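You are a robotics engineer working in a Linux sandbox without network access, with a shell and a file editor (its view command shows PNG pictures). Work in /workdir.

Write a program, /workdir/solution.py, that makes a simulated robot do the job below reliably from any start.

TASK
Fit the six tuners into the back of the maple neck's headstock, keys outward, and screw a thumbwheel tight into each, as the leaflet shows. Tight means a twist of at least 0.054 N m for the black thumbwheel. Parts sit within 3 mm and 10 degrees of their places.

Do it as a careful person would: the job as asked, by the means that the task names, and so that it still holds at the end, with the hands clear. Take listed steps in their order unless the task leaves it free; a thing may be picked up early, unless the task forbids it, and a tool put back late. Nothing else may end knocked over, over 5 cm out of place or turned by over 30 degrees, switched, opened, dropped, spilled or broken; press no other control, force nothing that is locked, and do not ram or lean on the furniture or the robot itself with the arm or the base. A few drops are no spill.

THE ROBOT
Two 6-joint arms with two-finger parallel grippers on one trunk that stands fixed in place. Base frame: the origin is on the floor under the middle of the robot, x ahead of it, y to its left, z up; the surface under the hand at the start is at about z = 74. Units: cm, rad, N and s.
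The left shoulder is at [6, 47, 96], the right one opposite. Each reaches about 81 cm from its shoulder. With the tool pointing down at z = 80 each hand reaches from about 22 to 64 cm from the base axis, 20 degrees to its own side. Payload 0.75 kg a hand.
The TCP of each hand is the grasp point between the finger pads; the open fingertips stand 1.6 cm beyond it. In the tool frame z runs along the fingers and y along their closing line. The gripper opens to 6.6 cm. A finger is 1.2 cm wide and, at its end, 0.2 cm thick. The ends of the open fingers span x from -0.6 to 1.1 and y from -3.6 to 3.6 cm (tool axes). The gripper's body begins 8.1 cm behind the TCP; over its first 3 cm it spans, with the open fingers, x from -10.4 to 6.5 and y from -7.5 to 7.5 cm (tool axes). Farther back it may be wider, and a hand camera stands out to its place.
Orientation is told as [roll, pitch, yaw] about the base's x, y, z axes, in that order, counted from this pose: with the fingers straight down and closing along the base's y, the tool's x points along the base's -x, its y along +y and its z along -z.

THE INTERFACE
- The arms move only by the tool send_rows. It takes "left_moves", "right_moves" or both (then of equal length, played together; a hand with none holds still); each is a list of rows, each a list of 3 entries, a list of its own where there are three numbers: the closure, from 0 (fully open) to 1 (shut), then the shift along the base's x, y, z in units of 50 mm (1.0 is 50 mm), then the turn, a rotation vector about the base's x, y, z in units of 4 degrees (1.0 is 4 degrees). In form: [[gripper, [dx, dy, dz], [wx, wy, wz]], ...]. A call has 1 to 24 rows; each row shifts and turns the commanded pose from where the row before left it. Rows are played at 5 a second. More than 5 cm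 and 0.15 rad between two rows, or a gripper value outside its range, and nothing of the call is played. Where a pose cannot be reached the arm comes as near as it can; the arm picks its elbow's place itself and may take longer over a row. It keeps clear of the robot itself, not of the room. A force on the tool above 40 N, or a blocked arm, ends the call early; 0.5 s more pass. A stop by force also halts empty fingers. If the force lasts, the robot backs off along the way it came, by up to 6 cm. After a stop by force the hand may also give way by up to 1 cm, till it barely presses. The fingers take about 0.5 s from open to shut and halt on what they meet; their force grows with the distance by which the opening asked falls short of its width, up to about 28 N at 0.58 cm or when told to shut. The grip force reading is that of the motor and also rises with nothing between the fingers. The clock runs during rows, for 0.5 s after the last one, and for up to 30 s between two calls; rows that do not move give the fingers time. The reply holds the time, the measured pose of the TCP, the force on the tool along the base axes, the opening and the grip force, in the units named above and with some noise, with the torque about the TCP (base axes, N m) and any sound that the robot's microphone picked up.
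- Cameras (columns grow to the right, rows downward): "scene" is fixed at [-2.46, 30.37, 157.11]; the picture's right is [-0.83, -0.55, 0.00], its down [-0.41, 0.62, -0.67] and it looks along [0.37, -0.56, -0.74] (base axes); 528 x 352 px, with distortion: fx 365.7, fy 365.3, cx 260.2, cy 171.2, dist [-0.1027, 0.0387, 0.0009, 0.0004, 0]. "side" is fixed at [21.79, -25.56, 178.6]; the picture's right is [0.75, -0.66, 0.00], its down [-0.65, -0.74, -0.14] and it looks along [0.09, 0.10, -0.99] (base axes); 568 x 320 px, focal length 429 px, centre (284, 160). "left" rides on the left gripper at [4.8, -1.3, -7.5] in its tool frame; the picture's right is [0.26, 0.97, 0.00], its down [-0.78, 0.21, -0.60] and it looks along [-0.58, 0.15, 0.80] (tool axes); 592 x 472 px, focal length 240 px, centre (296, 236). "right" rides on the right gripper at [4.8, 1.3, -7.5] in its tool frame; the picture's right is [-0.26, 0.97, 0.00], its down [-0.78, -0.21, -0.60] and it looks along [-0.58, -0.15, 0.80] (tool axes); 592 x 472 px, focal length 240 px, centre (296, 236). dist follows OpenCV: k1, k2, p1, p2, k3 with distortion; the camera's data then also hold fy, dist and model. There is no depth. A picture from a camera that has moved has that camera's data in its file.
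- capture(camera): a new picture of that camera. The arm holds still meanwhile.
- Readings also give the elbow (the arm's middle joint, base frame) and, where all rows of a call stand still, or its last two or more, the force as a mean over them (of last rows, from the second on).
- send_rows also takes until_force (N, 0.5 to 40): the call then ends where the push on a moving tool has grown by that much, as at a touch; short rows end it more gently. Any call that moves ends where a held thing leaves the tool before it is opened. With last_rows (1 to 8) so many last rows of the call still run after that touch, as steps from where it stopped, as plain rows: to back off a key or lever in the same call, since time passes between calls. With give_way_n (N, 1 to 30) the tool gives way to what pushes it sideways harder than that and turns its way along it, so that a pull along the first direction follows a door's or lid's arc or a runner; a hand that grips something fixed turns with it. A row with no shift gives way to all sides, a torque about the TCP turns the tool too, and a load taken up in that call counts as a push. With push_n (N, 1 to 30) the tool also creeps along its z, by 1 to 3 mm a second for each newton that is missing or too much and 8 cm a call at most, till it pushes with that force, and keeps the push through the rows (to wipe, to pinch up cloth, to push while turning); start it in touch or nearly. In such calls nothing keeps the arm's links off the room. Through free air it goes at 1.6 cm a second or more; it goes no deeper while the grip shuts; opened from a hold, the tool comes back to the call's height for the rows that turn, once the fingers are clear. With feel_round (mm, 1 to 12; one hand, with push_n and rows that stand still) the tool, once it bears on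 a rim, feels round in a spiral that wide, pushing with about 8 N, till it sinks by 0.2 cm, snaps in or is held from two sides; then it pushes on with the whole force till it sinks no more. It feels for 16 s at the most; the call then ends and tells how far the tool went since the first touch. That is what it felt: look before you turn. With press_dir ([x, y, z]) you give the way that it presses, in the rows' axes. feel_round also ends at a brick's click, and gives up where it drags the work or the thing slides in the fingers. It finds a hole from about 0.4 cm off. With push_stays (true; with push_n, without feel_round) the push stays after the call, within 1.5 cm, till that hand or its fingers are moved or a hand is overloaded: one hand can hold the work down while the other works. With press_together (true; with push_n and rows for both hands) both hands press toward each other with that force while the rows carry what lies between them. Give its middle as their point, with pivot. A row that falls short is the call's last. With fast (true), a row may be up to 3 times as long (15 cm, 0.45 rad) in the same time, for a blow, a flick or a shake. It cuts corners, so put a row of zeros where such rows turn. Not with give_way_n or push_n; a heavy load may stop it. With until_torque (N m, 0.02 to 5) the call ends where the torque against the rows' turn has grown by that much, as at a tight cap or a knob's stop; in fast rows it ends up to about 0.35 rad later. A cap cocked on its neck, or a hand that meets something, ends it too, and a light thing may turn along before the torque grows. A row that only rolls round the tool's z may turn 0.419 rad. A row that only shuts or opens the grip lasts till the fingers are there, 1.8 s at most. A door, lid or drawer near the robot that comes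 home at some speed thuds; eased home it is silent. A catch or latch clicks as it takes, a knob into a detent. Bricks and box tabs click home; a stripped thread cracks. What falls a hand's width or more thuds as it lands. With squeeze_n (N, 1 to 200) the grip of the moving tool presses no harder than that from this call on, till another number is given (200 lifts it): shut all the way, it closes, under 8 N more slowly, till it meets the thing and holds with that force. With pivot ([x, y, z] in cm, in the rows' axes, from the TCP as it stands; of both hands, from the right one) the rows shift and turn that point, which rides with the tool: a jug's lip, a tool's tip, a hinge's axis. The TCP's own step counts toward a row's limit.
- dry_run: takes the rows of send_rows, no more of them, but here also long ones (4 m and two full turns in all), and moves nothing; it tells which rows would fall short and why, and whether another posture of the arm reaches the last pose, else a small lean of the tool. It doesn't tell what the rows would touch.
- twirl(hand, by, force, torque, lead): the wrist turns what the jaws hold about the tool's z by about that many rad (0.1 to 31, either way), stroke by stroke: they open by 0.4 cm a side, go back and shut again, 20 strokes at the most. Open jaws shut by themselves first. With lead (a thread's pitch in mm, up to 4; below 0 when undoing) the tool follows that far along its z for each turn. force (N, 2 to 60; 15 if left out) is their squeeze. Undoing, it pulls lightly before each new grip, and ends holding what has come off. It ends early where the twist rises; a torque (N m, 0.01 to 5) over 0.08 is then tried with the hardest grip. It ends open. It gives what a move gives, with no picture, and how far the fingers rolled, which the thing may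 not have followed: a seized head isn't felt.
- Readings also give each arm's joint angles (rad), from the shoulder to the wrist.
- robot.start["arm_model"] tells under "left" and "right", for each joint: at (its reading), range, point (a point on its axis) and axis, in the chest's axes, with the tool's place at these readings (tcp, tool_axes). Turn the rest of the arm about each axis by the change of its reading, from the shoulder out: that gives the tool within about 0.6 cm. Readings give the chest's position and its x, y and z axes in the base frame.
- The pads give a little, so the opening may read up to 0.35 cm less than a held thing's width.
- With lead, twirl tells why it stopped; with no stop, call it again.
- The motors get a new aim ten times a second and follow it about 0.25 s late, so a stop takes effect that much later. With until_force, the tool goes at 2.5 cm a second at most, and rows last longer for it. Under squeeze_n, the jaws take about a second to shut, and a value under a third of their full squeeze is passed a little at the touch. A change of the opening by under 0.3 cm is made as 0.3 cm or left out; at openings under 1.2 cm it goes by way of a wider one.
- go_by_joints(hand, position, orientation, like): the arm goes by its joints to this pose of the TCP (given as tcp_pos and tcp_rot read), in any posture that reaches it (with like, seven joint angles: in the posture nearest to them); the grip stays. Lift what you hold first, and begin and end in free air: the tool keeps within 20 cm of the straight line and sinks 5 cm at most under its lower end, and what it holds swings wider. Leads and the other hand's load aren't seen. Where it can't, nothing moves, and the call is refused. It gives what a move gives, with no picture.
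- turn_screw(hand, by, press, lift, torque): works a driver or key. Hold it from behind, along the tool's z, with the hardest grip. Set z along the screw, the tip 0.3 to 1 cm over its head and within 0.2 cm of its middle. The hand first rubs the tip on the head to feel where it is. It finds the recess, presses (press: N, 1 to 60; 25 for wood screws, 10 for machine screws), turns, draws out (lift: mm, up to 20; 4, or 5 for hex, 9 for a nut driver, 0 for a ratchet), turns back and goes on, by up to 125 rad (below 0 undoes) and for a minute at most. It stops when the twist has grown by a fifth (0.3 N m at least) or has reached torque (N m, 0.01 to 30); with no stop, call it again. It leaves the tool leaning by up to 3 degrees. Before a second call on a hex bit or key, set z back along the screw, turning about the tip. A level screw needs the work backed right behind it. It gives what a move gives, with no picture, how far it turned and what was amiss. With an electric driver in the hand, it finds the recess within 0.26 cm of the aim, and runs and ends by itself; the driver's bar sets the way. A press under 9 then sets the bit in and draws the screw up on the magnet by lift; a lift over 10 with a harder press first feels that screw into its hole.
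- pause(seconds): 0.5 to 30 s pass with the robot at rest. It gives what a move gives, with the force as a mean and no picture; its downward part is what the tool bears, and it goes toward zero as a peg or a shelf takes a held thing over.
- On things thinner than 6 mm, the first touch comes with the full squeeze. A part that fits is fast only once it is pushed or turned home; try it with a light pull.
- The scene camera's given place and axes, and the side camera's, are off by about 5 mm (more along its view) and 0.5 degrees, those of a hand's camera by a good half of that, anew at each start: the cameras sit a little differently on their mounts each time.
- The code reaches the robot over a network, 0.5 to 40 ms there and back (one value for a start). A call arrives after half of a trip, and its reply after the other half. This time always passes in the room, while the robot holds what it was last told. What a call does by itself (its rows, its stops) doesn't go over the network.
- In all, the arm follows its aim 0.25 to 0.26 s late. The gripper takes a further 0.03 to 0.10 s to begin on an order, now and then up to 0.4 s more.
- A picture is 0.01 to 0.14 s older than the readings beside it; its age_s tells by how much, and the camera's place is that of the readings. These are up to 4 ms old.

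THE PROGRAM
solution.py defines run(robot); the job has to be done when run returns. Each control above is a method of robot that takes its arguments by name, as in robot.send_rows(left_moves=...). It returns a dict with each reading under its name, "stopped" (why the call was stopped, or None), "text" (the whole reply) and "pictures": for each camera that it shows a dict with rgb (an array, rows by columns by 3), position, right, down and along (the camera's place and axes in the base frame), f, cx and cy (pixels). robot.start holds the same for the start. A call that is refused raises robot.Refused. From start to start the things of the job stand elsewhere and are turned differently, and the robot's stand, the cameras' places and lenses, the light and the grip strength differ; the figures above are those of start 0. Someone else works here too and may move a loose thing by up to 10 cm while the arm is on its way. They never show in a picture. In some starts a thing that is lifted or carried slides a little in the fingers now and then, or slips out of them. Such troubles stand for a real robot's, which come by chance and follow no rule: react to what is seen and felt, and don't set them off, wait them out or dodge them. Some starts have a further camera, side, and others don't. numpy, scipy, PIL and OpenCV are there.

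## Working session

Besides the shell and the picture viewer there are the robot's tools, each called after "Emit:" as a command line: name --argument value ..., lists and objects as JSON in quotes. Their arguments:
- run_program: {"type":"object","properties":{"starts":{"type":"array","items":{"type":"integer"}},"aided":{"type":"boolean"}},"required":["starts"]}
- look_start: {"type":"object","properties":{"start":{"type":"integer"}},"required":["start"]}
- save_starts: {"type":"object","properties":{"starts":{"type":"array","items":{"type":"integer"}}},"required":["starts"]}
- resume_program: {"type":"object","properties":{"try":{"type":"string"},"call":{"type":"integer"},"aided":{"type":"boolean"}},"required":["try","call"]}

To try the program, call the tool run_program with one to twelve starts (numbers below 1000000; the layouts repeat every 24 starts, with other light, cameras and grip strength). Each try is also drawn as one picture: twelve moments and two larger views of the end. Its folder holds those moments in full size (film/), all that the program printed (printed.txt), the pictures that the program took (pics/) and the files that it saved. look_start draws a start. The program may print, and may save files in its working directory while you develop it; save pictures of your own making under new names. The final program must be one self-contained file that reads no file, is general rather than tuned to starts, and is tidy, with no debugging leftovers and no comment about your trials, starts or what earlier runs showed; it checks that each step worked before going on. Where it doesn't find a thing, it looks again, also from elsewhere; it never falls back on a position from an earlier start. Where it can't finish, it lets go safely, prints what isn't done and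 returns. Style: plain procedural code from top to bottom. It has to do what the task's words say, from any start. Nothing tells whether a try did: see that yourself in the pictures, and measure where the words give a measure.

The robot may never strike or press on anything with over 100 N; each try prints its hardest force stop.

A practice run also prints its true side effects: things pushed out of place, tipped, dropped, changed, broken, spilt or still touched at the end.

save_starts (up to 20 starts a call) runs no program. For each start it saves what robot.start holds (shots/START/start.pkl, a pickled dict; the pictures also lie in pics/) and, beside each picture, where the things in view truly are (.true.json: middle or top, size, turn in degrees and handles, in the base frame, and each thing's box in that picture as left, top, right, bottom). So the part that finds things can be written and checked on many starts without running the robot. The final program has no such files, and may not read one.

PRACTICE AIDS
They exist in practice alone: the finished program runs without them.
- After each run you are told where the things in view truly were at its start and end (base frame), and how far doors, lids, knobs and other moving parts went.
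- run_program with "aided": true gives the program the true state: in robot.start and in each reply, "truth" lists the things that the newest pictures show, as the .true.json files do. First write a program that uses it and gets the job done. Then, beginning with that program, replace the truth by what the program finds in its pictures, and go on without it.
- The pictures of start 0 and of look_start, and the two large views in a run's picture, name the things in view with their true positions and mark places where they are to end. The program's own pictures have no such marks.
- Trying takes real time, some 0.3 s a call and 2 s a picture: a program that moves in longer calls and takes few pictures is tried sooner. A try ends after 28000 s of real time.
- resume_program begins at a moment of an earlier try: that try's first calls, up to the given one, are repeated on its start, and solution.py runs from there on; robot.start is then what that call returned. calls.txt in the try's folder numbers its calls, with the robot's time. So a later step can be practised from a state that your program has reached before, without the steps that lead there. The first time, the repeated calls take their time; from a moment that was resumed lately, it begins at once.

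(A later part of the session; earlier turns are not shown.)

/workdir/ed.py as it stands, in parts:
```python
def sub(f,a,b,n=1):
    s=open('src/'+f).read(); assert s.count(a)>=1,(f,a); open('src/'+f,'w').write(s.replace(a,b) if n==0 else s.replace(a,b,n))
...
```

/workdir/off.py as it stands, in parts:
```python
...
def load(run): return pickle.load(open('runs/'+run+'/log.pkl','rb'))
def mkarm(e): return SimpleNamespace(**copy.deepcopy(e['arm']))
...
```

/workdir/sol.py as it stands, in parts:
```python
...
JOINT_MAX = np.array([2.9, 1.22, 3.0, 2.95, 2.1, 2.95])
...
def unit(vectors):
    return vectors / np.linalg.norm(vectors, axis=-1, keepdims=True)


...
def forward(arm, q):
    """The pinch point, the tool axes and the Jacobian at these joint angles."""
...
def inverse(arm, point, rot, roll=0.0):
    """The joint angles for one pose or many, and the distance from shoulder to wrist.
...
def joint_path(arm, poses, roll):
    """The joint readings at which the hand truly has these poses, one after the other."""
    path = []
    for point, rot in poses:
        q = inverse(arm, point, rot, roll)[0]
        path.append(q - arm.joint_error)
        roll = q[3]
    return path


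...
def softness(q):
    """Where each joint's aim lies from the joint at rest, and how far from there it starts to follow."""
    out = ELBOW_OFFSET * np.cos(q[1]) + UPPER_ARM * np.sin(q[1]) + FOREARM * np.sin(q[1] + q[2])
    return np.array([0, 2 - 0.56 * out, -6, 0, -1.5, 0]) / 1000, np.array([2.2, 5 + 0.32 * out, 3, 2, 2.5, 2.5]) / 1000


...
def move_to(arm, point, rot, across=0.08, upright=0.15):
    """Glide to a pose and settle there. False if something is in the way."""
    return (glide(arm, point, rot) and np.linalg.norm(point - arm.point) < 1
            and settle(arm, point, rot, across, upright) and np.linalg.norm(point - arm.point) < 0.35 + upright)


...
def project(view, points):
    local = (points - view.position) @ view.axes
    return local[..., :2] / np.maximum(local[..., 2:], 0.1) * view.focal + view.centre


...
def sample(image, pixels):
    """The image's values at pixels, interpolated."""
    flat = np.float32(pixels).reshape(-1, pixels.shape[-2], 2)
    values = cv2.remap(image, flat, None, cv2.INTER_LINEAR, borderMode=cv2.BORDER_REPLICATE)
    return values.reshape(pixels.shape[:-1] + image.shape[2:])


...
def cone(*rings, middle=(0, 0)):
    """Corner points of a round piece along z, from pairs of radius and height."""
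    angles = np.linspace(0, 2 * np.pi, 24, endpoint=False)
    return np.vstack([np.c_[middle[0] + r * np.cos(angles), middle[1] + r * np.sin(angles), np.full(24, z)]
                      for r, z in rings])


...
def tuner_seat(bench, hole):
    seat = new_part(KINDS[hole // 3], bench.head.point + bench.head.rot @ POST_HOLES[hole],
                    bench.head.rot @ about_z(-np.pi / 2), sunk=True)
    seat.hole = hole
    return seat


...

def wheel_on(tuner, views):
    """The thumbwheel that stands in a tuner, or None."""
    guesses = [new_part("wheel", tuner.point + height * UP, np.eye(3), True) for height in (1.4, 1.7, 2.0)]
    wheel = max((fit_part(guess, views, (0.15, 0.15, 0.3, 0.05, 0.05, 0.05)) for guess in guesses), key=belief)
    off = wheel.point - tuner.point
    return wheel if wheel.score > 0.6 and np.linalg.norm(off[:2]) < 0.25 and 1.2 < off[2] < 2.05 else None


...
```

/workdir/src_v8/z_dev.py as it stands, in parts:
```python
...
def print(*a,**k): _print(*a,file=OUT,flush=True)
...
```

```bash
cd /workdir && cat > t103.py <<'E'
from off import *
L=load(sys.argv[1]);a,b=int(sys.argv[2]),int(sys.argv[3]);prev=None
for e in L:
    if e['kind']=='go' and a<=e['n']<=b:
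        A=mkarm(e);pa,ra,_=forward(A,A.aim+A.joint_error-softness(A.q)[0]);q,span=inverse(A,A.point,A.rot);_,spa=inverse(A,*forward(A,A.aim)[:2])
        print(e['n'],e['tag'][:5],A.point.round(2),'aim-',(pa-A.point).round(2),'q',A.q.round(3),'lead',((A.aim-A.q-softness(A.q)[0])*1000).round(),f'span {span:.2f} {spa:.2f} o{A.opening} d{A.doubt:.2f}',e['rd']['right_contact_force'],e['text'] or '')
E
python3 t103.py 051_start218 362 392; echo; python3 t103.py 051_start218 405 417; grep -n "find_head" runs/051_start218/out.txt; grep '!!' runs/051_start218/out.txt | cut -c1-250
```

```text
363 strok [67.43 -0.43 81.62] aim- [0.06 0.07 0.34] q [ 0.601  1.228  0.613  0.609  0.336 -0.751] lead [ 1. -4. -0.  1. -2.  1.] span 59.38 59.31 o2.78 d0.15 [-4.9, -2.8, 0.0] 
364 strok [67.37 -0.56 80.84] aim- [ 0.28 -0.01 -0.07] q [ 0.602  1.231  0.636  0.654  0.309 -0.793] lead [ -3.  19. -36. -20.  15.  18.] span 59.24 59.39 o2.78 d0.17 [-15.6, -6.8, 4.7] 
365 strok [67.34 -0.57 80.82] aim- [ 0.29 -0.06 -0.13] q [ 0.6    1.232  0.633  0.663  0.318 -0.808] lead [ -2.  18. -34. -33.  11.  38.] span 59.26 59.39 o2.78 d0.20 [-16.6, -7.3, 3.6] 
366 strok [67.39 -0.59 80.96] aim- [ 0.24 -0.05 -0.27] q [ 0.599  1.232  0.63   0.658  0.32  -0.797] lead [ -2.  19. -30. -28.   8.  27.] span 59.28 59.39 o2.78 d0.22 [-17.1, -5.8, 4.6] 
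367 strok [67.49 -0.67 80.98] aim- [ 0.05  0.14 -0.29] q [ 0.599  1.23   0.635  0.659  0.31  -0.801] lead [  0.  21. -35. -29.  19.  31.] span 59.25 59.39 o2.78 d0.25 [-17.8, -8.5, 4.9] 
368 strok [67.6  -0.51 81.36] aim- [-0.1   0.04 -0.68] q [ 0.6    1.235  0.614  0.637  0.321 -0.776] lead [  0.  16. -14.  -7.   8.   6.] span 59.38 59.39 o2.78 d0.27 [-17.9, -8.2, 5.3] 
369 strok [67.39 -0.34 80.94] aim- [-0.18 -0.03 -1.09] q [ 0.608  1.231  0.641  0.654  0.284 -0.798] lead [  1.  19. -11.  -8.   5.  10.] span 59.21 59.20 o2.78 d0.30 [9.8, 3.7, -1.0] 
370 strok [67.3  -0.3  80.84] aim- [ 0.33 -0.33 -0.15] q [ 0.607  1.232  0.64   0.664  0.292 -0.806] lead [-10.  18. -40. -34.  37.  35.] span 59.22 59.39 o2.78 d0.33 [0.0, 1.3, 1.5] 
371 strok [67.02 -0.45 80.15] aim- [ 0.61 -0.18  0.54] q [ 0.607  1.23   0.663  0.699  0.285 -0.844] lead [ -9.  21. -64. -69.  44.  74.] span 59.06 59.39 o2.78 d0.35 [7.2, 3.2, 1.8] 
372 strok [66.93 -0.61 79.91] aim- [ 0.7  -0.02  0.8 ] q [ 0.607  1.218  0.704  0.79   0.25  -0.925] lead [ -10.   32. -105. -160.   79.  155.] span 58.77 59.39 o2.78 d0.38 [15.6, 6.3, 4.1] 
373 strok [66.12 -1.25 79.92] aim- [1.18 0.01 1.86] q [ 0.611  1.157  0.823  0.902  0.206 -1.049] lead [ -14.   16.  -96. -176.   63.  191.] span 57.79 58.50 o2.78 d1.00 [-3.0, 0.7, 8.6] 
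374 revie [65.11 -2.46 79.41] aim- [1.54 0.36 3.37] q [ 0.611  1.097  0.946  0.986  0.173 -1.13 ] lead [ -13.   -3.  -99. -224.   62.  225.] span 56.57 57.45 o2.78 d1.00 [-0.1, 1.8, 0.0] 
376 revie [57.68 -1.02 87.8 ] aim- [0.06 0.04 0.08] q [ 0.924  1.121  0.498 -0.791  1.135  1.182] lead [  1.   5. -10.  -3.   3.  -4.] span 59.97 59.96 o6.59 d0.03 [2.8, 4.0, -0.3] 
378 revie [65.99 -3.12 84.13] aim- [-0.12 -0.05 -0.69] q [ 0.637  1.095  0.669 -0.019  0.561 -0.04 ] lead [-1.  6.  9.  8. -9. -4.] span 59.03 58.88 o6.59 d0.05 [9.6, 5.8, 1.1] 
380 revie [ 64.95 -10.56  87.38] aim- [0.07 0.04 0.5 ] q [ 0.369  1.154  0.446  0.73   1.155 -1.21 ] lead [-1. -5. -2.  5.  0. -2.] span 60.18 60.14 o6.59 d0.08 [11.8, 5.2, -2.4] 
382 strok [67.34 -0.62 81.83] aim- [-0.08  0.17  0.13] q [ 0.598  1.209  0.645  0.65   0.328 -0.795] lead [  4.  -4.   6.  -7. -10.  11.] span 59.18 59.07 o2.78 d0.10 [-12.6, -6.3, 2.6] 
383 strok [67.23 -0.64 80.57] aim- [0.   0.22 0.18] q [ 0.601  1.229  0.646  0.661  0.309 -0.806] lead [ 2.  3. -8.  9. -2. -7.] span 59.17 59.15 o2.78 d0.12 [-5.6, -4.0, 0.4] 
384 strok [67.29 -0.63 80.72] aim- [-0.06  0.21  0.03] q [ 0.6    1.229  0.643  0.676  0.311 -0.824] lead [ 4.  3. -5. -6. -4. 11.] span 59.19 59.15 o1.76 d0.15 [3.4, 0.7, -0.3] 
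385 strok [67.27 -0.63 80.65] aim- [-0.43 -0.11 -1.6 ] q [ 0.601  1.221  0.672  0.757  0.279 -0.914] lead [  1.  16.  11.  23.  -3. -20.] span 59.00 58.84 o1.76 d0.17 [-17.6, -8.0, 9.8] 
386 strok [67.34 -0.7  80.61] aim- [-0.1  0.2 -0.7] q [ 0.694  1.215  0.684 -0.694  0.246  0.716] lead [ 16.  35. -57. -45.  61.  65.] span 58.92 59.22 o1.76 d0.20 [4.3, 3.2, 0.4] 
387 strok [67.3  -0.67 80.58] aim- [-0.06  0.17 -0.67] q [ 0.695  1.215  0.686 -0.695  0.245  0.718] lead [ 15.  36. -59. -44.  62.  63.] span 58.90 59.22 o2.88 d0.22 [6.5, 7.6, -3.0] 
388 strok [67.01 -0.93 81.55] aim- [0.37 0.23 0.35] q [ 0.585  1.201  0.664  0.747  0.363 -0.915] lead [  14.    4.  -14. -104.  -39.  130.] span 59.05 59.07 o2.88 d0.25 [-13.9, -5.6, 1.0] 
389 strok [67.29 -0.54 82.14] aim- [ 0.11  0.33 -0.06] q [ 0.596  1.198  0.673  0.766  0.309 -0.91 ] lead [  18.    8.  -14. -155.  -37.  181.] span 58.99 59.01 o2.88 d0.27 [13.9, 6.7, -5.8] 
390 strok [67.01 -0.69 80.41] aim- [0.35 0.21 0.44] q [ 0.591  1.227  0.659  0.785  0.328 -0.95 ] lead [  12.    5.  -21. -119.  -27.  143.] span 59.09 59.15 o2.88 d0.30 [-6.4, -2.3, -0.8] 
391 strok [67.28 -0.73 80.63] aim- [0.22 0.33 0.27] q [ 0.594  1.225  0.662  0.776  0.302 -0.923] lead [  16.    6.  -19. -141.  -32.  165.] span 59.07 59.12 o2.88 d0.33 [8.2, 3.4, -3.1] 
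392 strok [67.31 -0.65 80.74] aim- [0.2  0.26 0.16] q [ 0.594  1.226  0.661  0.795  0.3   -0.943] lead [  16.    6.  -18. -160.  -30.  185.] span 59.07 59.12 o1.76 d0.35 [5.0, 2.4, 0.5] 

405 strok [67.01 -0.95 81.67] aim- [0.38 0.25 0.23] q [ 0.584  1.196  0.675  0.768  0.356 -0.936] lead [  14.   10.  -24. -125.  -33.  152.] span 58.98 59.07 o2.88 d0.68 [-12.4, -4.3, 1.3] 
406 strok [67.21 -0.52 82.01] aim- [0.17 0.36 0.01] q [ 0.597  1.196  0.682  0.776  0.3   -0.928] lead [  18.   10.  -19. -166.  -37.  201.] span 58.93 58.98 o2.88 d0.70 [10.3, 4.0, -4.4] 
407 strok [66.77 -0.62 80.25] aim- [0.35 0.27 0.43] q [ 0.59   1.228  0.656  0.785  0.347 -0.957] lead [  14.    4.  -19. -120.  -35.  149.] span 59.11 59.15 o2.88 d0.73 [0.1, -0.1, -2.7] 
408 strok [67.38 -0.79 80.71] aim- [0.21 0.52 0.49] q [ 0.592  1.226  0.659  0.786  0.305 -0.933] lead [  19.    5.  -21. -151.  -39.  181.] span 59.09 59.15 o2.88 d0.75 [2.2, -0.7, -3.3] 
409 strok [67.22 -0.52 80.62] aim- [0.2  0.39 0.34] q [ 0.599  1.225  0.672  0.809  0.281 -0.952] lead [  19.    7.  -27. -209.  -28.  236.] span 59.00 59.11 o2.88 d0.78 [16.4, 6.2, -7.0] 
410 strok [67.27 -0.57 80.54] aim- [0.15 0.44 0.42] q [ 0.601  1.226  0.668  0.769  0.279 -0.911] lead [  17.    5.  -23. -168.  -25.  195.] span 59.03 59.11 o1.76 d0.80 [-1.6, -0.6, 0.6] 
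411 strok [67.28 -0.69 80.55] aim- [-0.04  0.2  -0.64] q [ 0.693  1.213  0.69  -0.678  0.241  0.697] lead [ 17.  38. -63. -61.  66.  84.] span 58.87 59.22 o1.76 d0.83 [8.6, 9.5, 0.3] 
412 strok [67.2  -0.76 80.39] aim- [ 0.04  0.27 -0.47] q [ 0.693  1.21   0.699 -0.686  0.238  0.709] lead [ 17.  40. -72. -53.  69.  72.] span 58.81 59.22 o2.88 d0.85 [8.2, 9.4, -3.8] 
413 strok [66.9  -1.   81.47] aim- [0.48 0.31 0.43] q [ 0.586  1.192  0.687  0.771  0.35  -0.938] lead [  13.   13.  -37. -128.  -26.  153.] span 58.90 59.07 o2.88 d0.88 [-8.6, -4.5, 0.3] 
414 strok [67.23 -0.45 82.21] aim- [0.23 0.34 0.01] q [ 0.599  1.192  0.687  0.789  0.292 -0.939] lead [  18.   13.  -26. -177.  -33.  208.] span 58.90 59.00 o2.88 d0.90 [10.6, 3.9, -4.9] 
415 strok [66.74 -0.19 81.83] aim- [ 0.2   0.07 -1.14] q [ 0.595  1.201  0.672  0.816  0.339 -0.985] lead [  13.   31.  -34. -150.  -26.  177.] span 59.00 59.15 o2.88 d0.93 [2.0, 2.5, 1.5] 
416 strok [65.94  0.32 83.9 ] aim- [ 0.08  0.27 -0.24] q [ 0.594  1.153  0.699  0.851  0.39  -1.04 ] lead [ 14.   7. -11. -91. -30. 116.] span 58.81 58.81 o2.88 d0.95 [9.0, 5.8, -2.9] 
417 revie [57.51 -1.31 88.09] aim- [ 0.05  0.21 -0.18] q [ 0.917  1.026  0.682 -0.814  1.029  1.225] lead [   8.   76. -146.   13.   92.  -29.] span 58.93 59.74 o6.56 d0.98 [9.7, 13.8, 0.6] 
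1:[20 24s c2] find_headstock: [64.66 -4.75 78.6 ] yaw 0.0 d[0.36 0.25 0.  ] err[ -6.2    8.73 -17.74  26.01   0.37  24.82]
!! 117 press_down 203.7 ['the right tool went since the first touch: [0.34, 0.23, -0.11]', 'stopped in row 10 (right hand): the force on the tool passed its limit at 40 N (the readings are from after the stop); the commanded pose is now the measured 
```

```bash
cd /workdir && python3 - <<'E'
import pickle,glob
s=pickle.load(open(sorted(glob.glob('shots/*/start.pkl'))[0],'rb'))
print(s['arm_model']['right']['range'])
from off import *
L=load('051_start218')
for e in L:
    if e['kind']=='go' and (360<=e['n']<=376 or 712<=e['n']<=720):
        A=mkarm(e);print(e['n'],'aim',A.aim.round(3),'q',A.q.round(3),'read',np.array(e['rd']['right_joint angles']),A.point.round(2),e['text'])
E
```

```text
[[-3.05433, 3.05433], [-1.81514, 1.22173], [0.0, 0.0], [0.03491, 3.10669], [-3.05433, 3.05433], [-1.8326, 2.19911], [-3.05433, 3.05433]]
361 aim [ 0.368  1.098  0.476  0.741  1.141 -1.227] q [ 0.368  1.13   0.488  0.734  1.143 -1.226] read [ 0.368  1.131  0.     0.487  0.733  1.143 -1.227] [ 64.82 -10.73  87.51] []
363 aim [ 0.602  1.193  0.607  0.611  0.333 -0.75 ] q [ 0.601  1.228  0.613  0.609  0.336 -0.751] read [ 0.602  1.227  0.     0.614  0.607  0.335 -0.75 ] [67.43 -0.43 81.62] []
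364 aim [ 0.599  1.22   0.593  0.634  0.322 -0.775] q [ 0.602  1.231  0.636  0.654  0.309 -0.793] read [ 0.602  1.23   0.     0.637  0.654  0.309 -0.794] [67.37 -0.56 80.84] []
365 aim [ 0.598  1.22   0.593  0.63   0.327 -0.77 ] q [ 0.6    1.232  0.633  0.663  0.318 -0.808] read [ 0.6    1.23   0.     0.635  0.658  0.318 -0.803] [67.34 -0.57 80.82] []
366 aim [ 0.597  1.22   0.593  0.63   0.327 -0.77 ] q [ 0.599  1.232  0.63   0.658  0.32  -0.797] read [ 0.599  1.23   0.     0.63   0.66   0.319 -0.801] [67.39 -0.59 80.96] []
367 aim [ 0.599  1.22   0.593  0.63   0.327 -0.77 ] q [ 0.599  1.23   0.635  0.659  0.31  -0.801] read [ 0.599  1.232  0.     0.632  0.656  0.314 -0.799] [67.49 -0.67 80.98] []
368 aim [ 0.6    1.22   0.593  0.63   0.327 -0.77 ] q [ 0.6    1.235  0.614  0.637  0.321 -0.776] read [ 0.6    1.232  0.     0.618  0.635  0.319 -0.775] [67.6  -0.51 81.36] []
369 aim [ 0.609  1.22   0.624  0.646  0.288 -0.789] q [ 0.608  1.231  0.641  0.654  0.284 -0.798] read [ 0.607  1.23   0.     0.642  0.658  0.284 -0.803] [67.39 -0.34 80.94] []
370 aim [ 0.598  1.22   0.593  0.63   0.327 -0.77 ] q [ 0.607  1.232  0.64   0.664  0.292 -0.806] read [ 0.607  1.23   0.     0.642  0.663  0.29  -0.805] [67.3  -0.3  80.84] []
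371 aim [ 0.598  1.22   0.593  0.63   0.327 -0.77 ] q [ 0.607  1.23   0.663  0.699  0.285 -0.844] read [ 0.607  1.229  0.     0.665  0.698  0.286 -0.845] [67.02 -0.45 80.15] []
372 aim [ 0.598  1.22   0.593  0.63   0.327 -0.77 ] q [ 0.607  1.218  0.704  0.79   0.25  -0.925] read [ 0.607  1.218  0.     0.705  0.791  0.25  -0.927] [66.93 -0.61 79.91] []
373 aim [ 0.598  1.143  0.722  0.725  0.267 -0.858] q [ 0.611  1.157  0.823  0.902  0.206 -1.049] read [ 0.611  1.157  0.     0.824  0.897  0.206 -1.045] [66.12 -1.25 79.92] []
374 aim [ 0.598  1.065  0.842  0.762  0.234 -0.905] q [ 0.611  1.097  0.946  0.986  0.173 -1.13 ] read [ 0.611  1.098  0.     0.946  0.972  0.173 -1.117] [65.11 -2.46 79.41] []
376 aim [ 0.925  1.095  0.483 -0.794  1.136  1.177] q [ 0.924  1.121  0.498 -0.791  1.135  1.182] read [ 0.923  1.122  0.     0.496 -0.787  1.136  1.178] [57.68 -1.02 87.8 ] []
712 aim [ 0.607  1.212  0.615  0.643  0.293 -0.784] q [ 0.606  1.228  0.666  0.701  0.279 -0.842] read [ 0.606  1.227  0.     0.667  0.695  0.281 -0.838] [67.13 -0.55 80.26] []
713 aim [ 0.6    1.212  0.609  0.643  0.321 -0.784] q [ 0.607  1.226  0.681  0.726  0.271 -0.869] read [ 0.606  1.225  0.     0.682  0.728  0.272 -0.873] [66.98 -0.59 79.89] []
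714 aim [ 0.6    1.212  0.609  0.643  0.321 -0.784] q [ 0.607  1.215  0.71   0.8    0.251 -0.943] read [ 0.607  1.215  0.     0.71   0.798  0.251 -0.941] [66.88 -0.65 79.9 ] []
715 aim [ 0.6    1.212  0.609  0.643  0.321 -0.784] q [ 0.606  1.208  0.726  0.849  0.24  -0.995] read [ 0.607  1.206  0.     0.73   0.836  0.237 -0.983] [66.85 -0.72 79.96] []
716 aim [ 0.6    1.212  0.609  0.643  0.321 -0.784] q [ 0.611  1.186  0.78   0.995  0.192 -1.142] read [ 0.611  1.187  0.     0.778  0.995  0.194 -1.143] [66.73 -0.85 80.12] []
717 aim [ 0.6    1.212  0.609  0.643  0.321 -0.784] q [ 0.615  1.159  0.853  1.398  0.154 -1.547] read [ 0.616  1.159  0.     0.852  1.382  0.154 -1.532] [66.39 -1.01 80.24] []
718 aim [ 0.6    1.085  0.869  1.241  0.16  -1.388] q [ 0.626  1.086  1.053  2.486  0.199 -2.62 ] read [ 0.625  1.086  0.     1.052  2.485  0.199 -2.62 ] [64.92 -1.98 80.14] []
719 aim [ 0.6    0.996  1.074  2.357  0.167 -2.487] q [ 0.627  1.03   1.219  2.879  0.333 -2.973] read [ 0.627  1.031  0.     1.22   2.878  0.333 -2.974] [63.78 -3.74 80.04] []
```

```bash
cd /workdir && cat > t104.py <<'E'
from off import *
import glob,re
for f in sorted(glob.glob('runs/0[3-9]*/log.pkl')):
    run=f.split('/')[1];n=int(run.split('start')[1])
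    if n%24 not in (2,7): continue
    o=open(f'runs/{run}/out.txt').read()
    L=load(run);M=[e for e in L if e['kind']=='mark']
    if not M: continue
    A=mkarm(M[0]);B=M[0]['bench'];s=tuner_seat(B,2).point
    G=[e for e in L if e['kind']=='go'];aim=np.array([e['arm']['aim'][1] for e in G]);
    print(run,n%24,'sh',A.shoulder,'dist',np.linalg.norm(s-A.shoulder).round(2),'err',(A.joint_error*1000).round(),sorted(set(re.findall(r'plan_strokes: l(\d+) \[ ?(\d+)\S* +(\d+)',o)))[-3:],'FAILED',o.count('stroke: FAILED'),o.count('move_to: FAILED'),'aim>1.2:',(aim>1.2).sum(),M[-1]['n'],sum(M[-1]['bench'].turns).__round__(1))
E
python3 t104.py
```

```text
030_start2 2 sh [  6. -47.  96.] dist 78.84 err [ -6.  12. -21.  26.   1.  29.] [] FAILED 0 0 aim>1.2: 0 250 0
030_start7 7 sh [  6. -47.  96.] dist 78.23 err [  2.   5.  -6. -15.  18.  51.] [] FAILED 0 0 aim>1.2: 3 286 0
032_start7 7 sh [  6. -47.  96.] dist 78.23 err [  2.   5.  -6. -15.  18.  51.] [] FAILED 0 0 aim>1.2: 0 227 0
033_start103 7 sh [  6. -47.  96.] dist 78.19 err [  5.   8. -10. -14.  18.  52.] [('55', '59', '9'), ('60', '47', '22'), ('60', '47', '27')] FAILED 1 1 aim>1.2: 60 1843 22.6
033_start98 2 sh [  6. -47.  96.] dist 78.71 err [ -7.  11. -19.  26.   0.  25.] [] FAILED 0 1 aim>1.2: 1 554 0
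034_start98 2 sh [  6. -47.  96.] dist 78.93 err [ -7.  11. -19.  26.   0.  25.] [] FAILED 0 0 aim>1.2: 0 126 0
037_start122 2 sh [  6. -47.  96.] dist 78.75 err [ -4.   8. -17.  26.  -0.  26.] [] FAILED 0 0 aim>1.2: 0 130 0
037_start127 7 sh [  6. -47.  96.] dist 78.2 err [  4.   9. -11. -14.  18.  55.] [] FAILED 0 1 aim>1.2: 0 273 0
040_start146 2 sh [  6. -47.  96.] dist 78.74 err [ -8.   9. -18.  26.   0.  27.] [('55', '54', '14'), ('55', '69', '9'), ('60', '46', '26')] FAILED 2 2 aim>1.2: 171 2297 22.7
040_start151 7 sh [  6. -47.  96.] dist 78.18 err [  7.   5.  -7. -14.  19.  53.] [] FAILED 0 0 aim>1.2: 0 229 0
042_start151 7 sh [  6. -47.  96.] dist 78.03 err [  7.   5.  -7. -14.  19.  53.] [] FAILED 0 0 aim>1.2: 0 167 0
043_start151 7 sh [  6. -47.  96.] dist 78.03 err [  7.   5.  -7. -14.  19.  53.] [] FAILED 0 4 aim>1.2: 0 416 0
044_start151 7 sh [  6. -47.  96.] dist 78.03 err [  7.   5.  -7. -14.  19.  53.] [] FAILED 0 0 aim>1.2: 0 258 0
045_start170 2 sh [  6. -47.  96.] dist 78.72 err [ -9.   7. -14.  26.  -1.  25.] [('50', '64', '14'), ('55', '54', '14'), ('60', '46', '26')] FAILED 5 3 aim>1.2: 178 2574 22.5
045_start175 7 sh [  6. -47.  96.] dist 78.16 err [  4.   6.  -7. -13.  19.  48.] [] FAILED 0 0 aim>1.2: 1 578 0
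046_start175 7 sh [  6. -47.  96.] dist 78.28 err [  4.   6.  -7. -13.  19.  48.] [] FAILED 0 0 aim>1.2: 0 398 0
047_start194 2 sh [  6. -47.  96.] dist 78.76 err [ -6.   9. -18.  26.   1.  25.] [('55', '54', '14'), ('55', '69', '9'), ('60', '47', '27')] FAILED 2 1 aim>1.2: 286 2501 22.7
047_start199 7 sh [  6. -47.  96.] dist 78.17 err [  3.   5.  -7. -14.  19.  47.] [('50', '64', '14'), ('55', '59', '9'), ('60', '47', '27')] FAILED 5 1 aim>1.2: 0 1911 22.6
051_start218 2 sh [  6. -47.  96.] dist 78.79 err [ -6.   9. -18.  26.   0.  25.] [('60', '47', '27')] FAILED 7 12 aim>1.2: 225 1095 0
```

```bash
cd /workdir && python3 - <<'E'
import pickle,numpy as np,re
np.set_printoptions(precision=2,suppress=True,linewidth=200)
R=pickle.load(open('dk.pkl','rb'))
for r in R:
    if r['on'] and (np.linalg.norm(r['off'][:2])>.15 or r['off'][2]<1.26):
        o=open(f"runs/{r['run']}/out.txt").read().split('\n');k=[i for i,l in enumerate(o) if l.startswith(f"[{r['n']} ") and 'review' in l][0]
        print(r['run'],r['n'],r['h'],r['on'],round(r['score'],2),r['off'],round(r['ts'],2),'|',o[k].split(' n=')[1][:90],'|',o[k+1].strip()[:60])
E
```

```text
045_start178 1555 4 80.4 0.75 [-0.3  -0.08  1.57] 0.34 | 2 None | [1555 2872s c2] next_step: MARK 333103 turns[3.8 3.8 3.8 0. 
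045_start178 1660 4 80.3 0.74 [-0.3  -0.07  1.48] 0.35 | 2 None | [1660 3074s c2] next_step: MARK 333103 turns[3.8 3.8 3.8 0. 
045_start178 1729 4 80.3 0.79 [-0.19 -0.21  1.44] 0.35 | 2 None | [1729 3205s c2] next_step: MARK 333103 turns[3.8 3.8 3.8 0. 
045_start178 1772 4 80.2 0.82 [-0.07 -0.26  1.53] 0.32 | 2 None | [1772 3258s c2] next_step: MARK 333103 turns[3.8 3.8 3.8 0. 
045_start182 1172 5 80.4 0.82 [-0.24 -0.09  1.45] 0.45 | 3 None | [1172 2267s c3] next_step: MARK 333110 turns[3.9 3.8 3.9 0. 
045_start183 1531 3 80.3 0.82 [-0.18 -0.18  1.42] 0.33 | 1 None | [1531 2939s c5] next_step: MARK 333033 turns[4.  3.8 3.9 0. 
047_start190 429 2 80.2 0.82 [-0.2  -0.09  1.55] 0.34 | 5 t*[56.68 -0.31 78.79] y-125 t7 s0.55 |true[0.03 0.08 0.06] y-126 t9 | w*[56.44 -0.41 80.15] y0 t2 s0.82 |true[ 0.05 -0.    0.05] y
047_start190 489 2 80.4 0.69 [-0.01  0.21  1.73] 0.39 | 5 t[57.14  0.19 79.39] y157 t76 s0.51 |true[-1.07 -0.75 -0.53] y-174 t12 | w*[56.71  0.1  80.33] y0 t1 s0.69 |true[0.08 0.08 0.07] y-14
047_start190 517 2 80.3 0.74 [-0.14  0.29  1.54] 0.39 | 6 None | [517 1016s c3] next_step: MARK 110111 turns[0 0 0 0 0 0]
047_start190 529 2 80.3 0.81 [0.05 0.29 1.59] 0.37 | 6 None | [529 1038s c2] next_step: MARK 110111 turns[0 0 0 0 0 0]
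047_start190 597 2 80.2 0.81 [-0.24  0.07  1.55] 0.37 | 5 t*[56.27 -0.17 79.65] y-129 t3 s0.54 |true[ 0.36  0.09 -0.52] y-127 t10 | w*[56.26 -0.18 80.07] y-0 t2 s0.81 |true[ 0.03 -0.04  0.13] 
047_start190 657 2 80.4 0.61 [-0.05  0.21  1.79] 0.35 | 5 t[57.13  0.27 79.34] y159 t77 s0.50 |true[-1.08 -0.76 -0.5 ] y-171 t10 | w*[56.63  0.03 80.44] y0 t0 s0.61 |true[ 0.06  0.16 -0.04] y
047_start190 676 2 80.3 0.49 [-0.19  0.1   1.75] 0.38 | 7 None | [676 1328s c3] next_step: MARK 110111 turns[0 0 0 0 0 0]
047_start192 912 5 80.4 0.84 [-0.11 -0.21  1.55] 0.36 | 3 None | [912 1826s c2] next_step: MARK 333110 turns[3.9 3.8 3.8 0.  
047_start198 650 1 80.1 0.73 [-0.02 -0.01  1.23] 0.57 | 4 t*[56.3  -4.03 78.62] y-94 t1 s0.57 |true[ 0.1   0.   -0.04] y-94 t0 | w*[56.29 -4.04 79.86] y0 t0 s0.73 |true[0.1  0.01 0.24] y17 
048_start190 479 2 80.2 0.81 [-0.19 -0.1   1.46] 0.35 | 6 None | [479 883s c3] next_step: MARK 110111 turns[0 0 0 0 0 0]
048_start190 518 2 80.2 0.78 [-0.2   0.25  1.62] 0.39 | 6 None | [518 930s c3] next_step: MARK 110111 turns[0 0 0 0 0 0]
049_start210 472 2 80.0 0.7 [-0.19 -0.04  1.31] 0.44 | 6 None | [472 918s c2] next_step: MARK 110111 turns[0 0 0 0 0 0]
049_start210 514 2 80.3 0.45 [-0.1  -0.22  1.6 ] 0.33 | 6 None | [514 1040s c3] next_step: MARK 110111 turns[0 0 0 0 0 0]
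049_start210 541 2 80.2 0.69 [-0.04 -0.15  1.31] 0.36 | 6 None | [541 1078s c2] next_step: MARK 110111 turns[0 0 0 0 0 0]
049_start210 895 1 80.0 0.83 [-0.   -0.05  1.24] 0.53 | 4 t*[56.55 -4.52 78.6 ] y-96 t1 s0.53 |true[-0.05  0.04 -0.01] y-94 t0 | w*[56.55 -4.57 79.84] y0 t0 s0.83 |true[-0.06  0.05  0.16] y
049_start210 1603 1 80.0 0.76 [ 0.01 -0.01  1.24] 0.55 | 0 t*[56.65 -4.25 78.55] y-94 t2 s0.55 |true[0.09 0.03 0.1 ] y-94 t0 | w*[56.66 -4.26 79.8 ] y0 t0 s0.76 |true[0.03 0.04 0.2 ] y-12
```

```bash
cd /workdir && sed -n 1,86p runs/051_start218/out.txt | cut -c1-190 | grep -v check_hold; grep -n "def joint_path" -B1 -A12 src/*.py | head -5; grep -ln "def wheel_on" src/*.py
```

```text
[20 24s c2] find_headstock: [64.66 -4.75 78.6 ] yaw 0.0 d[0.36 0.25 0.  ] err[ -6.2    8.73 -17.74  26.01   0.37  24.82]
[44 50s c14] survey: [[48.4, -26.7, 75.6], [51.7, -0.5, 77.2]]
     t*[54.82 -5.54 77.12] y-80 t3 s0.67 |true[0.06 0.04 0.01] y-80 t0
     t[37.71  0.05 75.4 ] y92 t91 s0.65 |true[ 0.05 -0.03  0.08] y96 t90
     t*[53.92 -0.17 77.15] y-80 t2 s0.63 |true[-0.04  0.08  0.01] y-80 t0
     b*[49.54 -0.96 77.14] y-82 t0 s0.67 |true[0.01 0.01 0.06] y-80 t0
     b*[48.6   4.48 77.13] y-81 t0 s0.64 |true[-0.04  0.11  0.06] y-80 t0
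     b[ 45.87 -15.17  75.46] y170 t91 s0.63 |true[-0.02 -0.04 -0.03] y164 t90
     w[ 42.05 -11.35  74.77] y1 t1 s0.83 |true[0.01 0.   0.03] y92 t0
     w[ 39.89 -37.2   74.74] y1 t1 s0.76 |true[-0.13  0.05  0.06] y108 t0
     w[ 57.46 -12.74  74.76] y1 t4 s0.70 |true[ 0.1  -0.01  0.04] y64 t0
     w[ 54.84 -39.9   74.76] y-1 t2 s0.69 |true[-0.18  0.05  0.04] y-78 t0
     w[ 54.87 -20.16  74.72] y1 t2 s0.68 |true[-0.    0.01  0.08] y-138 t0
     w[ 56.26 -27.96  74.77] y-0 t2 s0.66 |true[-0.1   0.01  0.03] y-82 t0
MARK 000000 turns[0 0 0 0 0 0] 44
[50 75s c3] inspect: t*[54.84 -5.58 77.12] y-80 t2 s0.72 |true[0.04 0.08 0.03] y-80 t0 n=12
[66 99s c0] take: True w2.38 h45 l65 s0 open2.43 t[54.79 -5.59 80.21] y-80 t2 s0.00 |true[-0.    0.09  0.04] y-79 t1
[71 104s c0] carry: t*[67.36 -0.75 78.6 ] y-90 t0 s0.00 hole2 h35 l64 s1
[78 125s c0] press_down: t[67.34 -0.86 78.6 ] y-89 t4 s0.00 |true[ 0.05  0.06 -0.  ] y-91 t1
[78 125s c0] insert: True off[-0.02 -0.12 -0.  ] t[67.34 -0.86 78.6 ] y-89 t4 s0.00 |true[ 0.05  0.06 -0.  ] y-91 t1
[88 142s c1] review: 2 head[64.66 -4.75] true[] n=11 t*[67.37 -0.74 78.57] y-91 t1 s0.53 |true[0.02 0.03 0.  ] y-92 t0
[88 142s c7] next_step: MARK 001000 turns[0 0 0 0 0 0]
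[94 155s c2] inspect: t*[53.86 -0.21 77.18] y-80 t2 s0.66 |true[ 0.03  0.13 -0.01] y-80 t0 n=11
[102 170s c0] take: True w2.38 h38 l51 s-2 open2.46 t[53.76 -0.27 80.17] y-80 t2 s0.00 |true[0.03 0.09 0.01] y-80 t0
[105 174s c0] carry: t*[67.36 -4.75 78.6 ] y-90 t0 s0.00 hole1 h28 l50 s-1
!! 117 press_down 203.7 ['the right tool went since the first touch: [0.34, 0.23, -0.11]', 'stopped in row 10 (right hand): the force on the tool passed its limit at 40 N (the readings are f
[118 204s c0] press_down: t[67.59 -4.59 78.51] y-89 t2 s0.00 |true[ 0.02 -0.1   0.06] y-92 t1
[118 204s c0] insert: True off[ 0.23  0.16 -0.09] t[67.59 -4.59 78.51] y-89 t2 s0.00 |true[ 0.02 -0.1   0.06] y-92 t1
[127 217s c1] review: 1 head[64.84 -4.66] true[array([64.66, -4.75])] n=10 t*[67.52 -4.6  78.65] y-91 t2 s0.58 |true[ 0.08 -0.04 -0.06] y-92 t0
[127 217s c5] next_step: MARK 011000 turns[0 0 0 0 0 0]
[133 232s c2] inspect: t[37.76  0.01 75.39] y92 t91 s0.74 |true[ 0.03 -0.01  0.08] y96 t90 n=10
[139 247s c0] take: True w0.68 h125 l2 s1 open0.58 t[37.82  0.08 76.91] y95 t90 s0.00 |true[-0.05  0.03  0.07] y94 t90
[143 254s c1] carry: t[ 48.78 -40.22  75.4 ] y9 t90 s0.00 h16 l1 s0
[148 261s c0] lay_down: t[ 49.09 -40.21  75.5 ] y8 t90 s1.00 |true[-0.16  0.11 -0.02] y9 t90
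[148 261s c7] next_step: MARK 011000 turns[0 0 0 0 0 0]
[154 275s c1] inspect: t[ 49.18 -40.21  75.5 ] y-2 t92 s0.74 |true[-0.25  0.09 -0.04] y9 t90 n=10
[162 292s c0] take: True w1.85 h109 l42 flip s-9 open1.76 t[ 49.3  -40.31  76.97] y-1 t92 s0.00 |true[-0.16  0.01  0.09] y-3 t92
[166 301s c0] carry: t*[54.84 -5.58 77.12] y-80 t0 s0.00 h100 l50 s2
[172 316s c0] press_down: t[54.88 -5.46 77.12] y-78 t4 s0.00 |true[ 0.03 -0.1   0.02] y-78 t1
[172 316s c0] insert: True off[ 0.04  0.11 -0.  ] t[54.88 -5.46 77.12] y-78 t4 s0.00 |true[ 0.03 -0.1   0.02] y-78 t1
[181 330s c3] inspect: t*[54.94 -5.62 77.14] y-78 t2 s0.70 |true[-0.03  0.07  0.01] y-78 t0 n=10
[181 330s c9] next_step: MARK 011000 turns[0 0 0 0 0 0]
[187 339s c2] inspect: t*[54.96 -5.63 77.14] y-78 t2 s0.71 |true[-0.04  0.07  0.02] y-78 t0 n=10
[196 356s c0] take: True w2.24 h13 l61 s1 open2.21 t[54.97 -5.57 80.28] y-78 t2 s0.00 |true[-0.05  0.12  0.07] y-78 t0
[201 364s c0] carry: t*[67.54 -8.66 78.6 ] y-90 t0 s0.00 hole0 h-0 l59 s0
[207 390s c0] press_down: t[67.44 -8.76 78.59] y-92 t3 s0.00 |true[0.03 0.05 0.03] y-92 t1
[207 390s c0] insert: True off[-0.1  -0.1  -0.01] t[67.44 -8.76 78.59] y-92 t3 s0.00 |true[0.03 0.05 0.03] y-92 t1
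[216 404s c1] review: 0 head[64.84 -4.66] true[array([64.66, -4.75])] n=9 t*[67.42 -8.69 78.63] y-92 t1 s0.62 |true[ 0.08 -0.02 -0.04] y-93 t0
[216 404s c4] next_step: MARK 111000 turns[0 0 0 0 0 0]
[222 416s c2] inspect: b*[49.64 -0.95 77.11] y-80 t1 s0.78 |true[0.03 0.05 0.07] y-80 t0 n=9
[233 435s c0] take: True w5.15 h78 l51 s1 open5.15 b[49.57 -0.83 80.17] y-80 t1 s0.00 |true[-0.1   0.04  0.1 ] y-80 t1
[236 439s c0] carry: b*[62.14 -0.66 78.6 ] y-90 t0 s0.00 hole5 h67 l49 s0
[244 467s c0] press_down: b[62.   -0.61 78.68] y-90 t4 s0.00 |true[-0.02  0.03 -0.01] y-91 t3
[244 467s c0] insert: True off[-0.14  0.05  0.08] b[62.   -0.61 78.68] y-90 t4 s0.00 |true[-0.02  0.03 -0.01] y-91 t3
[253 481s c1] review: 5 head[64.69 -4.57] true[array([64.66, -4.65])] n=8 b*[61.93 -0.63 78.64] y-91 t1 s0.73 |true[-0.03  0.05 -0.04] y-91 t0
[253 481s c6] next_step: MARK 111001 turns[0 0 0 0 0 0]
[259 492s c2] inspect: b*[48.65  4.44 77.11] y-80 t0 s0.79 |true[0.01 0.06 0.09] y-80 t0 n=8
[268 506s c0] take: True w2.24 h10 l50 s0 open2.24 b[48.59  4.28 80.09] y-80 t0 s0.00 |true[0.07 0.03 0.1 ] y-79 t1
[271 510s c0] carry: b*[61.99 -4.57 78.6 ] y-90 t0 s0.00 hole4 h-1 l50 s-0
[283 541s c0] press_down: b[61.94 -4.7  78.63] y-88 t2 s0.00 |true[0.07 0.1  0.1 ] y-88 t2
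[283 541s c0] insert: True off[-0.05 -0.14  0.03] b[61.94 -4.7  78.63] y-88 t2 s0.00 |true[0.07 0.1  0.1 ] y-88 t2
[292 554s c2] review: 4 head[64.69 -4.57] true[array([64.66, -4.75])] n=7 b*[61.94 -4.69 78.66] y-88 t1 s0.77 |true[-0.02  0.08 -0.06] y-88 t0
[292 554s c6] next_step: MARK 111011 turns[0 0 0 0 0 0]
[298 566s c2] inspect: b[ 45.94 -15.22  75.41] y154 t88 s0.69 |true[-0.08  0.01  0.07] y164 t90 n=7
[308 586s c0] take: True w4.8 h63 l39 flip s9 open4.7 b[ 46.05 -15.18  76.67] y155 t88 s0.00 |true[-0.09  0.06  0.01] y164 t90
[312 596s c0] carry: b*[61.99 -8.57 78.6 ] y-90 t0 s0.00 hole3 h90 l51 s-0
[319 622s c0] press_down: b[61.87 -8.59 78.66] y-89 t3 s0.00 |true[ 0.03 -0.05 -0.02] y-90 t2
[319 622s c0] insert: True off[-0.13 -0.02  0.06] b[61.87 -8.59 78.66] y-89 t3 s0.00 |true[ 0.03 -0.05 -0.02] y-90 t2
[328 635s c1] review: 3 head[64.56 -4.67] true[array([64.66, -4.75])] n=6 b*[61.85 -8.69 78.66] y-91 t1 s0.80 |true[-0.04  0.02 -0.07] y-90 t0
[328 635s c6] next_step: MARK 111111 turns[0 0 0 0 0 0]
src/b_arm.py-87-
src/b_arm.py:88:def joint_path(arm, poses, roll):
src/b_arm.py-89-    """The joint readings at which the hand truly has these poses, one after the other."""
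src/b_arm.py-90-    path = []
src/b_arm.py-91-    for point, rot in poses:
src/g_look.py
```

```bash
cd /workdir && cat > e30.py <<'E'
from ed import sub
sub('g_look.py','''def wheel_on(tuner, views):''','''def looks_black(wheel, views):
    """Whether a thumbwheel's top is dark in most views, as a bare chrome dome is not."""
    top = wheel.point + cone((0.65, 0.8), (0.3, 0.8))
    return np.median([np.percentile(sample(view.rgb, project(view, top)).max(1), 80)
                      / np.percentile(view.rgb[:360].max(2), 75) for view in views]) < 0.55


def wheel_on(tuner, views):''')
sub('g_look.py','''    return wheel if wheel.score > 0.6 and np.linalg.norm(off[:2]) < 0.25 and 1.2 < off[2] < 2.05 else None
''','''    in_place = np.linalg.norm(off[:2]) < 0.25 and 1.1 < off[2] < 2.05
    return wheel if in_place and wheel.score > 0.45 and looks_black(wheel, views) else None
''')
sub('b_arm.py','''def joint_path(arm, poses, roll):''','''def within_reach(arm, point, rot):
    """A point drawn in, by half a cm at most, as far as the shoulder's stop demands."""
    points = point + np.linspace(0, 0.5, 21)[:, None] * unit((arm.shoulder - point) * [1, 1, 0])
    shoulder = inverse(arm, points, np.tile(rot, (len(points), 1, 1)))[0][:, 1] - arm.joint_error[1]
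    return points[np.sum(shoulder[:-1] > JOINT_MAX[1])]


def joint_path(arm, poses, roll):''')
sub('b_arm.py','''        q = inverse(arm, point, rot, roll)[0]
        path.append''','''        q = inverse(arm, within_reach(arm, point, rot), rot, roll)[0]
        path.append''')
sub('b_arm.py','''    """Glide to a pose and settle there. False if something is in the way."""
''','''    """Glide to a pose and settle there. False if something is in the way."""
    point = within_reach(arm, point, rot)
''')
E
python3 e30.py && cat src/x16.py && python3 rs.py 051_start218 362 x16 && python3 names.py sol.py
```

```text
def run(robot):
    robot=Proxy(robot)
    try:
        arm,bench=resume(robot,BLOB);hole=open_holes(bench)[0];review(arm,bench,hole)
        for _ in range(14):
            next_step(arm,bench);bench.setbacks+=1
            if bench.turns[hole]>=PAST_STOP: break
    finally: dump()
undefined set() | unused ['run']
```

Emit:
resume_program --try "051_start218" --call 362 --aided true

```text
start 218: the program ran to its end; ended at 1887 s after 776 calls; force stops 1, the hardest at 40 N; side effects: none; picture: runs/052_start218/film.png
truly, at the start (base frame, cm): treble side tuner middle [37.0, -1.8, 75.3], turned 96.0 degrees; treble side tuner middle [54.9, 0.3, 76.6], turned -80.0 degrees; treble side tuner middle [55.9, -5.1, 76.6], turned -80.0 degrees; bass side tuner middle [46.7, 4.5, 76.6], turned -80.0 degrees; bass side tuner middle [47.7, -1.0, 76.6], turned -80.0 degrees; bass side tuner middle [47.1, -15.3, 75.3], turned 164.0 degrees; black thumbwheel middle [41.7, -11.6, 74.8], turned 92.0 degrees; black thumbwheel middle [54.3, -40.1, 74.8], turned -78.0 degrees; black thumbwheel middle [54.5, -20.4, 74.8], turned -138.0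 degrees; black thumbwheel middle [57.2, -13.0, 74.8], turned 64.0 degrees; black thumbwheel middle [39.4, -37.4, 74.8], turned 108.0 degrees; black thumbwheel middle [55.8, -28.2, 74.8], turned -82.0 degrees; thumbwheel block middle [48.3, -27.0, 74.8], turned -90.0 degrees; maple guitar neck middle [64.3, -29.2, 77.6], turned -90.0 degrees; tuner block middle [51.3, -0.5, 75.6], turned -80.0 degrees; red tape gun middle [55.7, 19.4, 76.9], turned 2.0 degrees
truly, at the end (base frame, cm): treble side tuner middle [68.5, -8.2, 78.0], turned -92.0 degrees; treble side tuner middle [68.5, -4.2, 78.0], turned -92.0 degrees; treble side tuner middle [68.5, -0.2, 78.0], turned -94.0 degrees; bass side tuner middle [60.2, -4.2, 78.0], turned -88.0 degrees; bass side tuner middle [60.2, -0.1, 78.0], turned -91.0 degrees; bass side tuner middle [60.2, -8.2, 78.0], turned -90.0 degrees; black thumbwheel middle [41.7, -11.6, 74.8], turned 92.0 degrees; black thumbwheel middle [67.0, -0.6, 80.0], turned -32.0 degrees; black thumbwheel middle [54.5, -20.4, 74.8], turned -138.0 degrees; black thumbwheel middle [57.2, -13.0, 74.8], turned 64.0 degrees; black thumbwheel middle [39.4, -37.4, 74.8], turned 108.0 degrees; black thumbwheel middle [55.8, -28.2, 74.8], turned -82.0 degrees; tuner leaflet middle [82.2, -20.0, 87.3], turned -92.0 degrees; maple guitar neck middle [64.3, -28.8, 77.6], turned -90.0 degrees; tuner block middle [51.3, -0.6, 75.6], turned -80.0 degrees; thumbwheel block middle [48.3, -27.0, 74.8], turned -90.0 degrees
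truly, parts that move: brown carton back bottom flap turns from 90 (shut) to 0 (open) degrees: 0 at the start, 0 to 0 on the way, 0 at the end; brown carton right wall turns from 90 (shut) to 0 (open) degrees: 2 at the start, 2 to 2 on the way, 2 at the end
```

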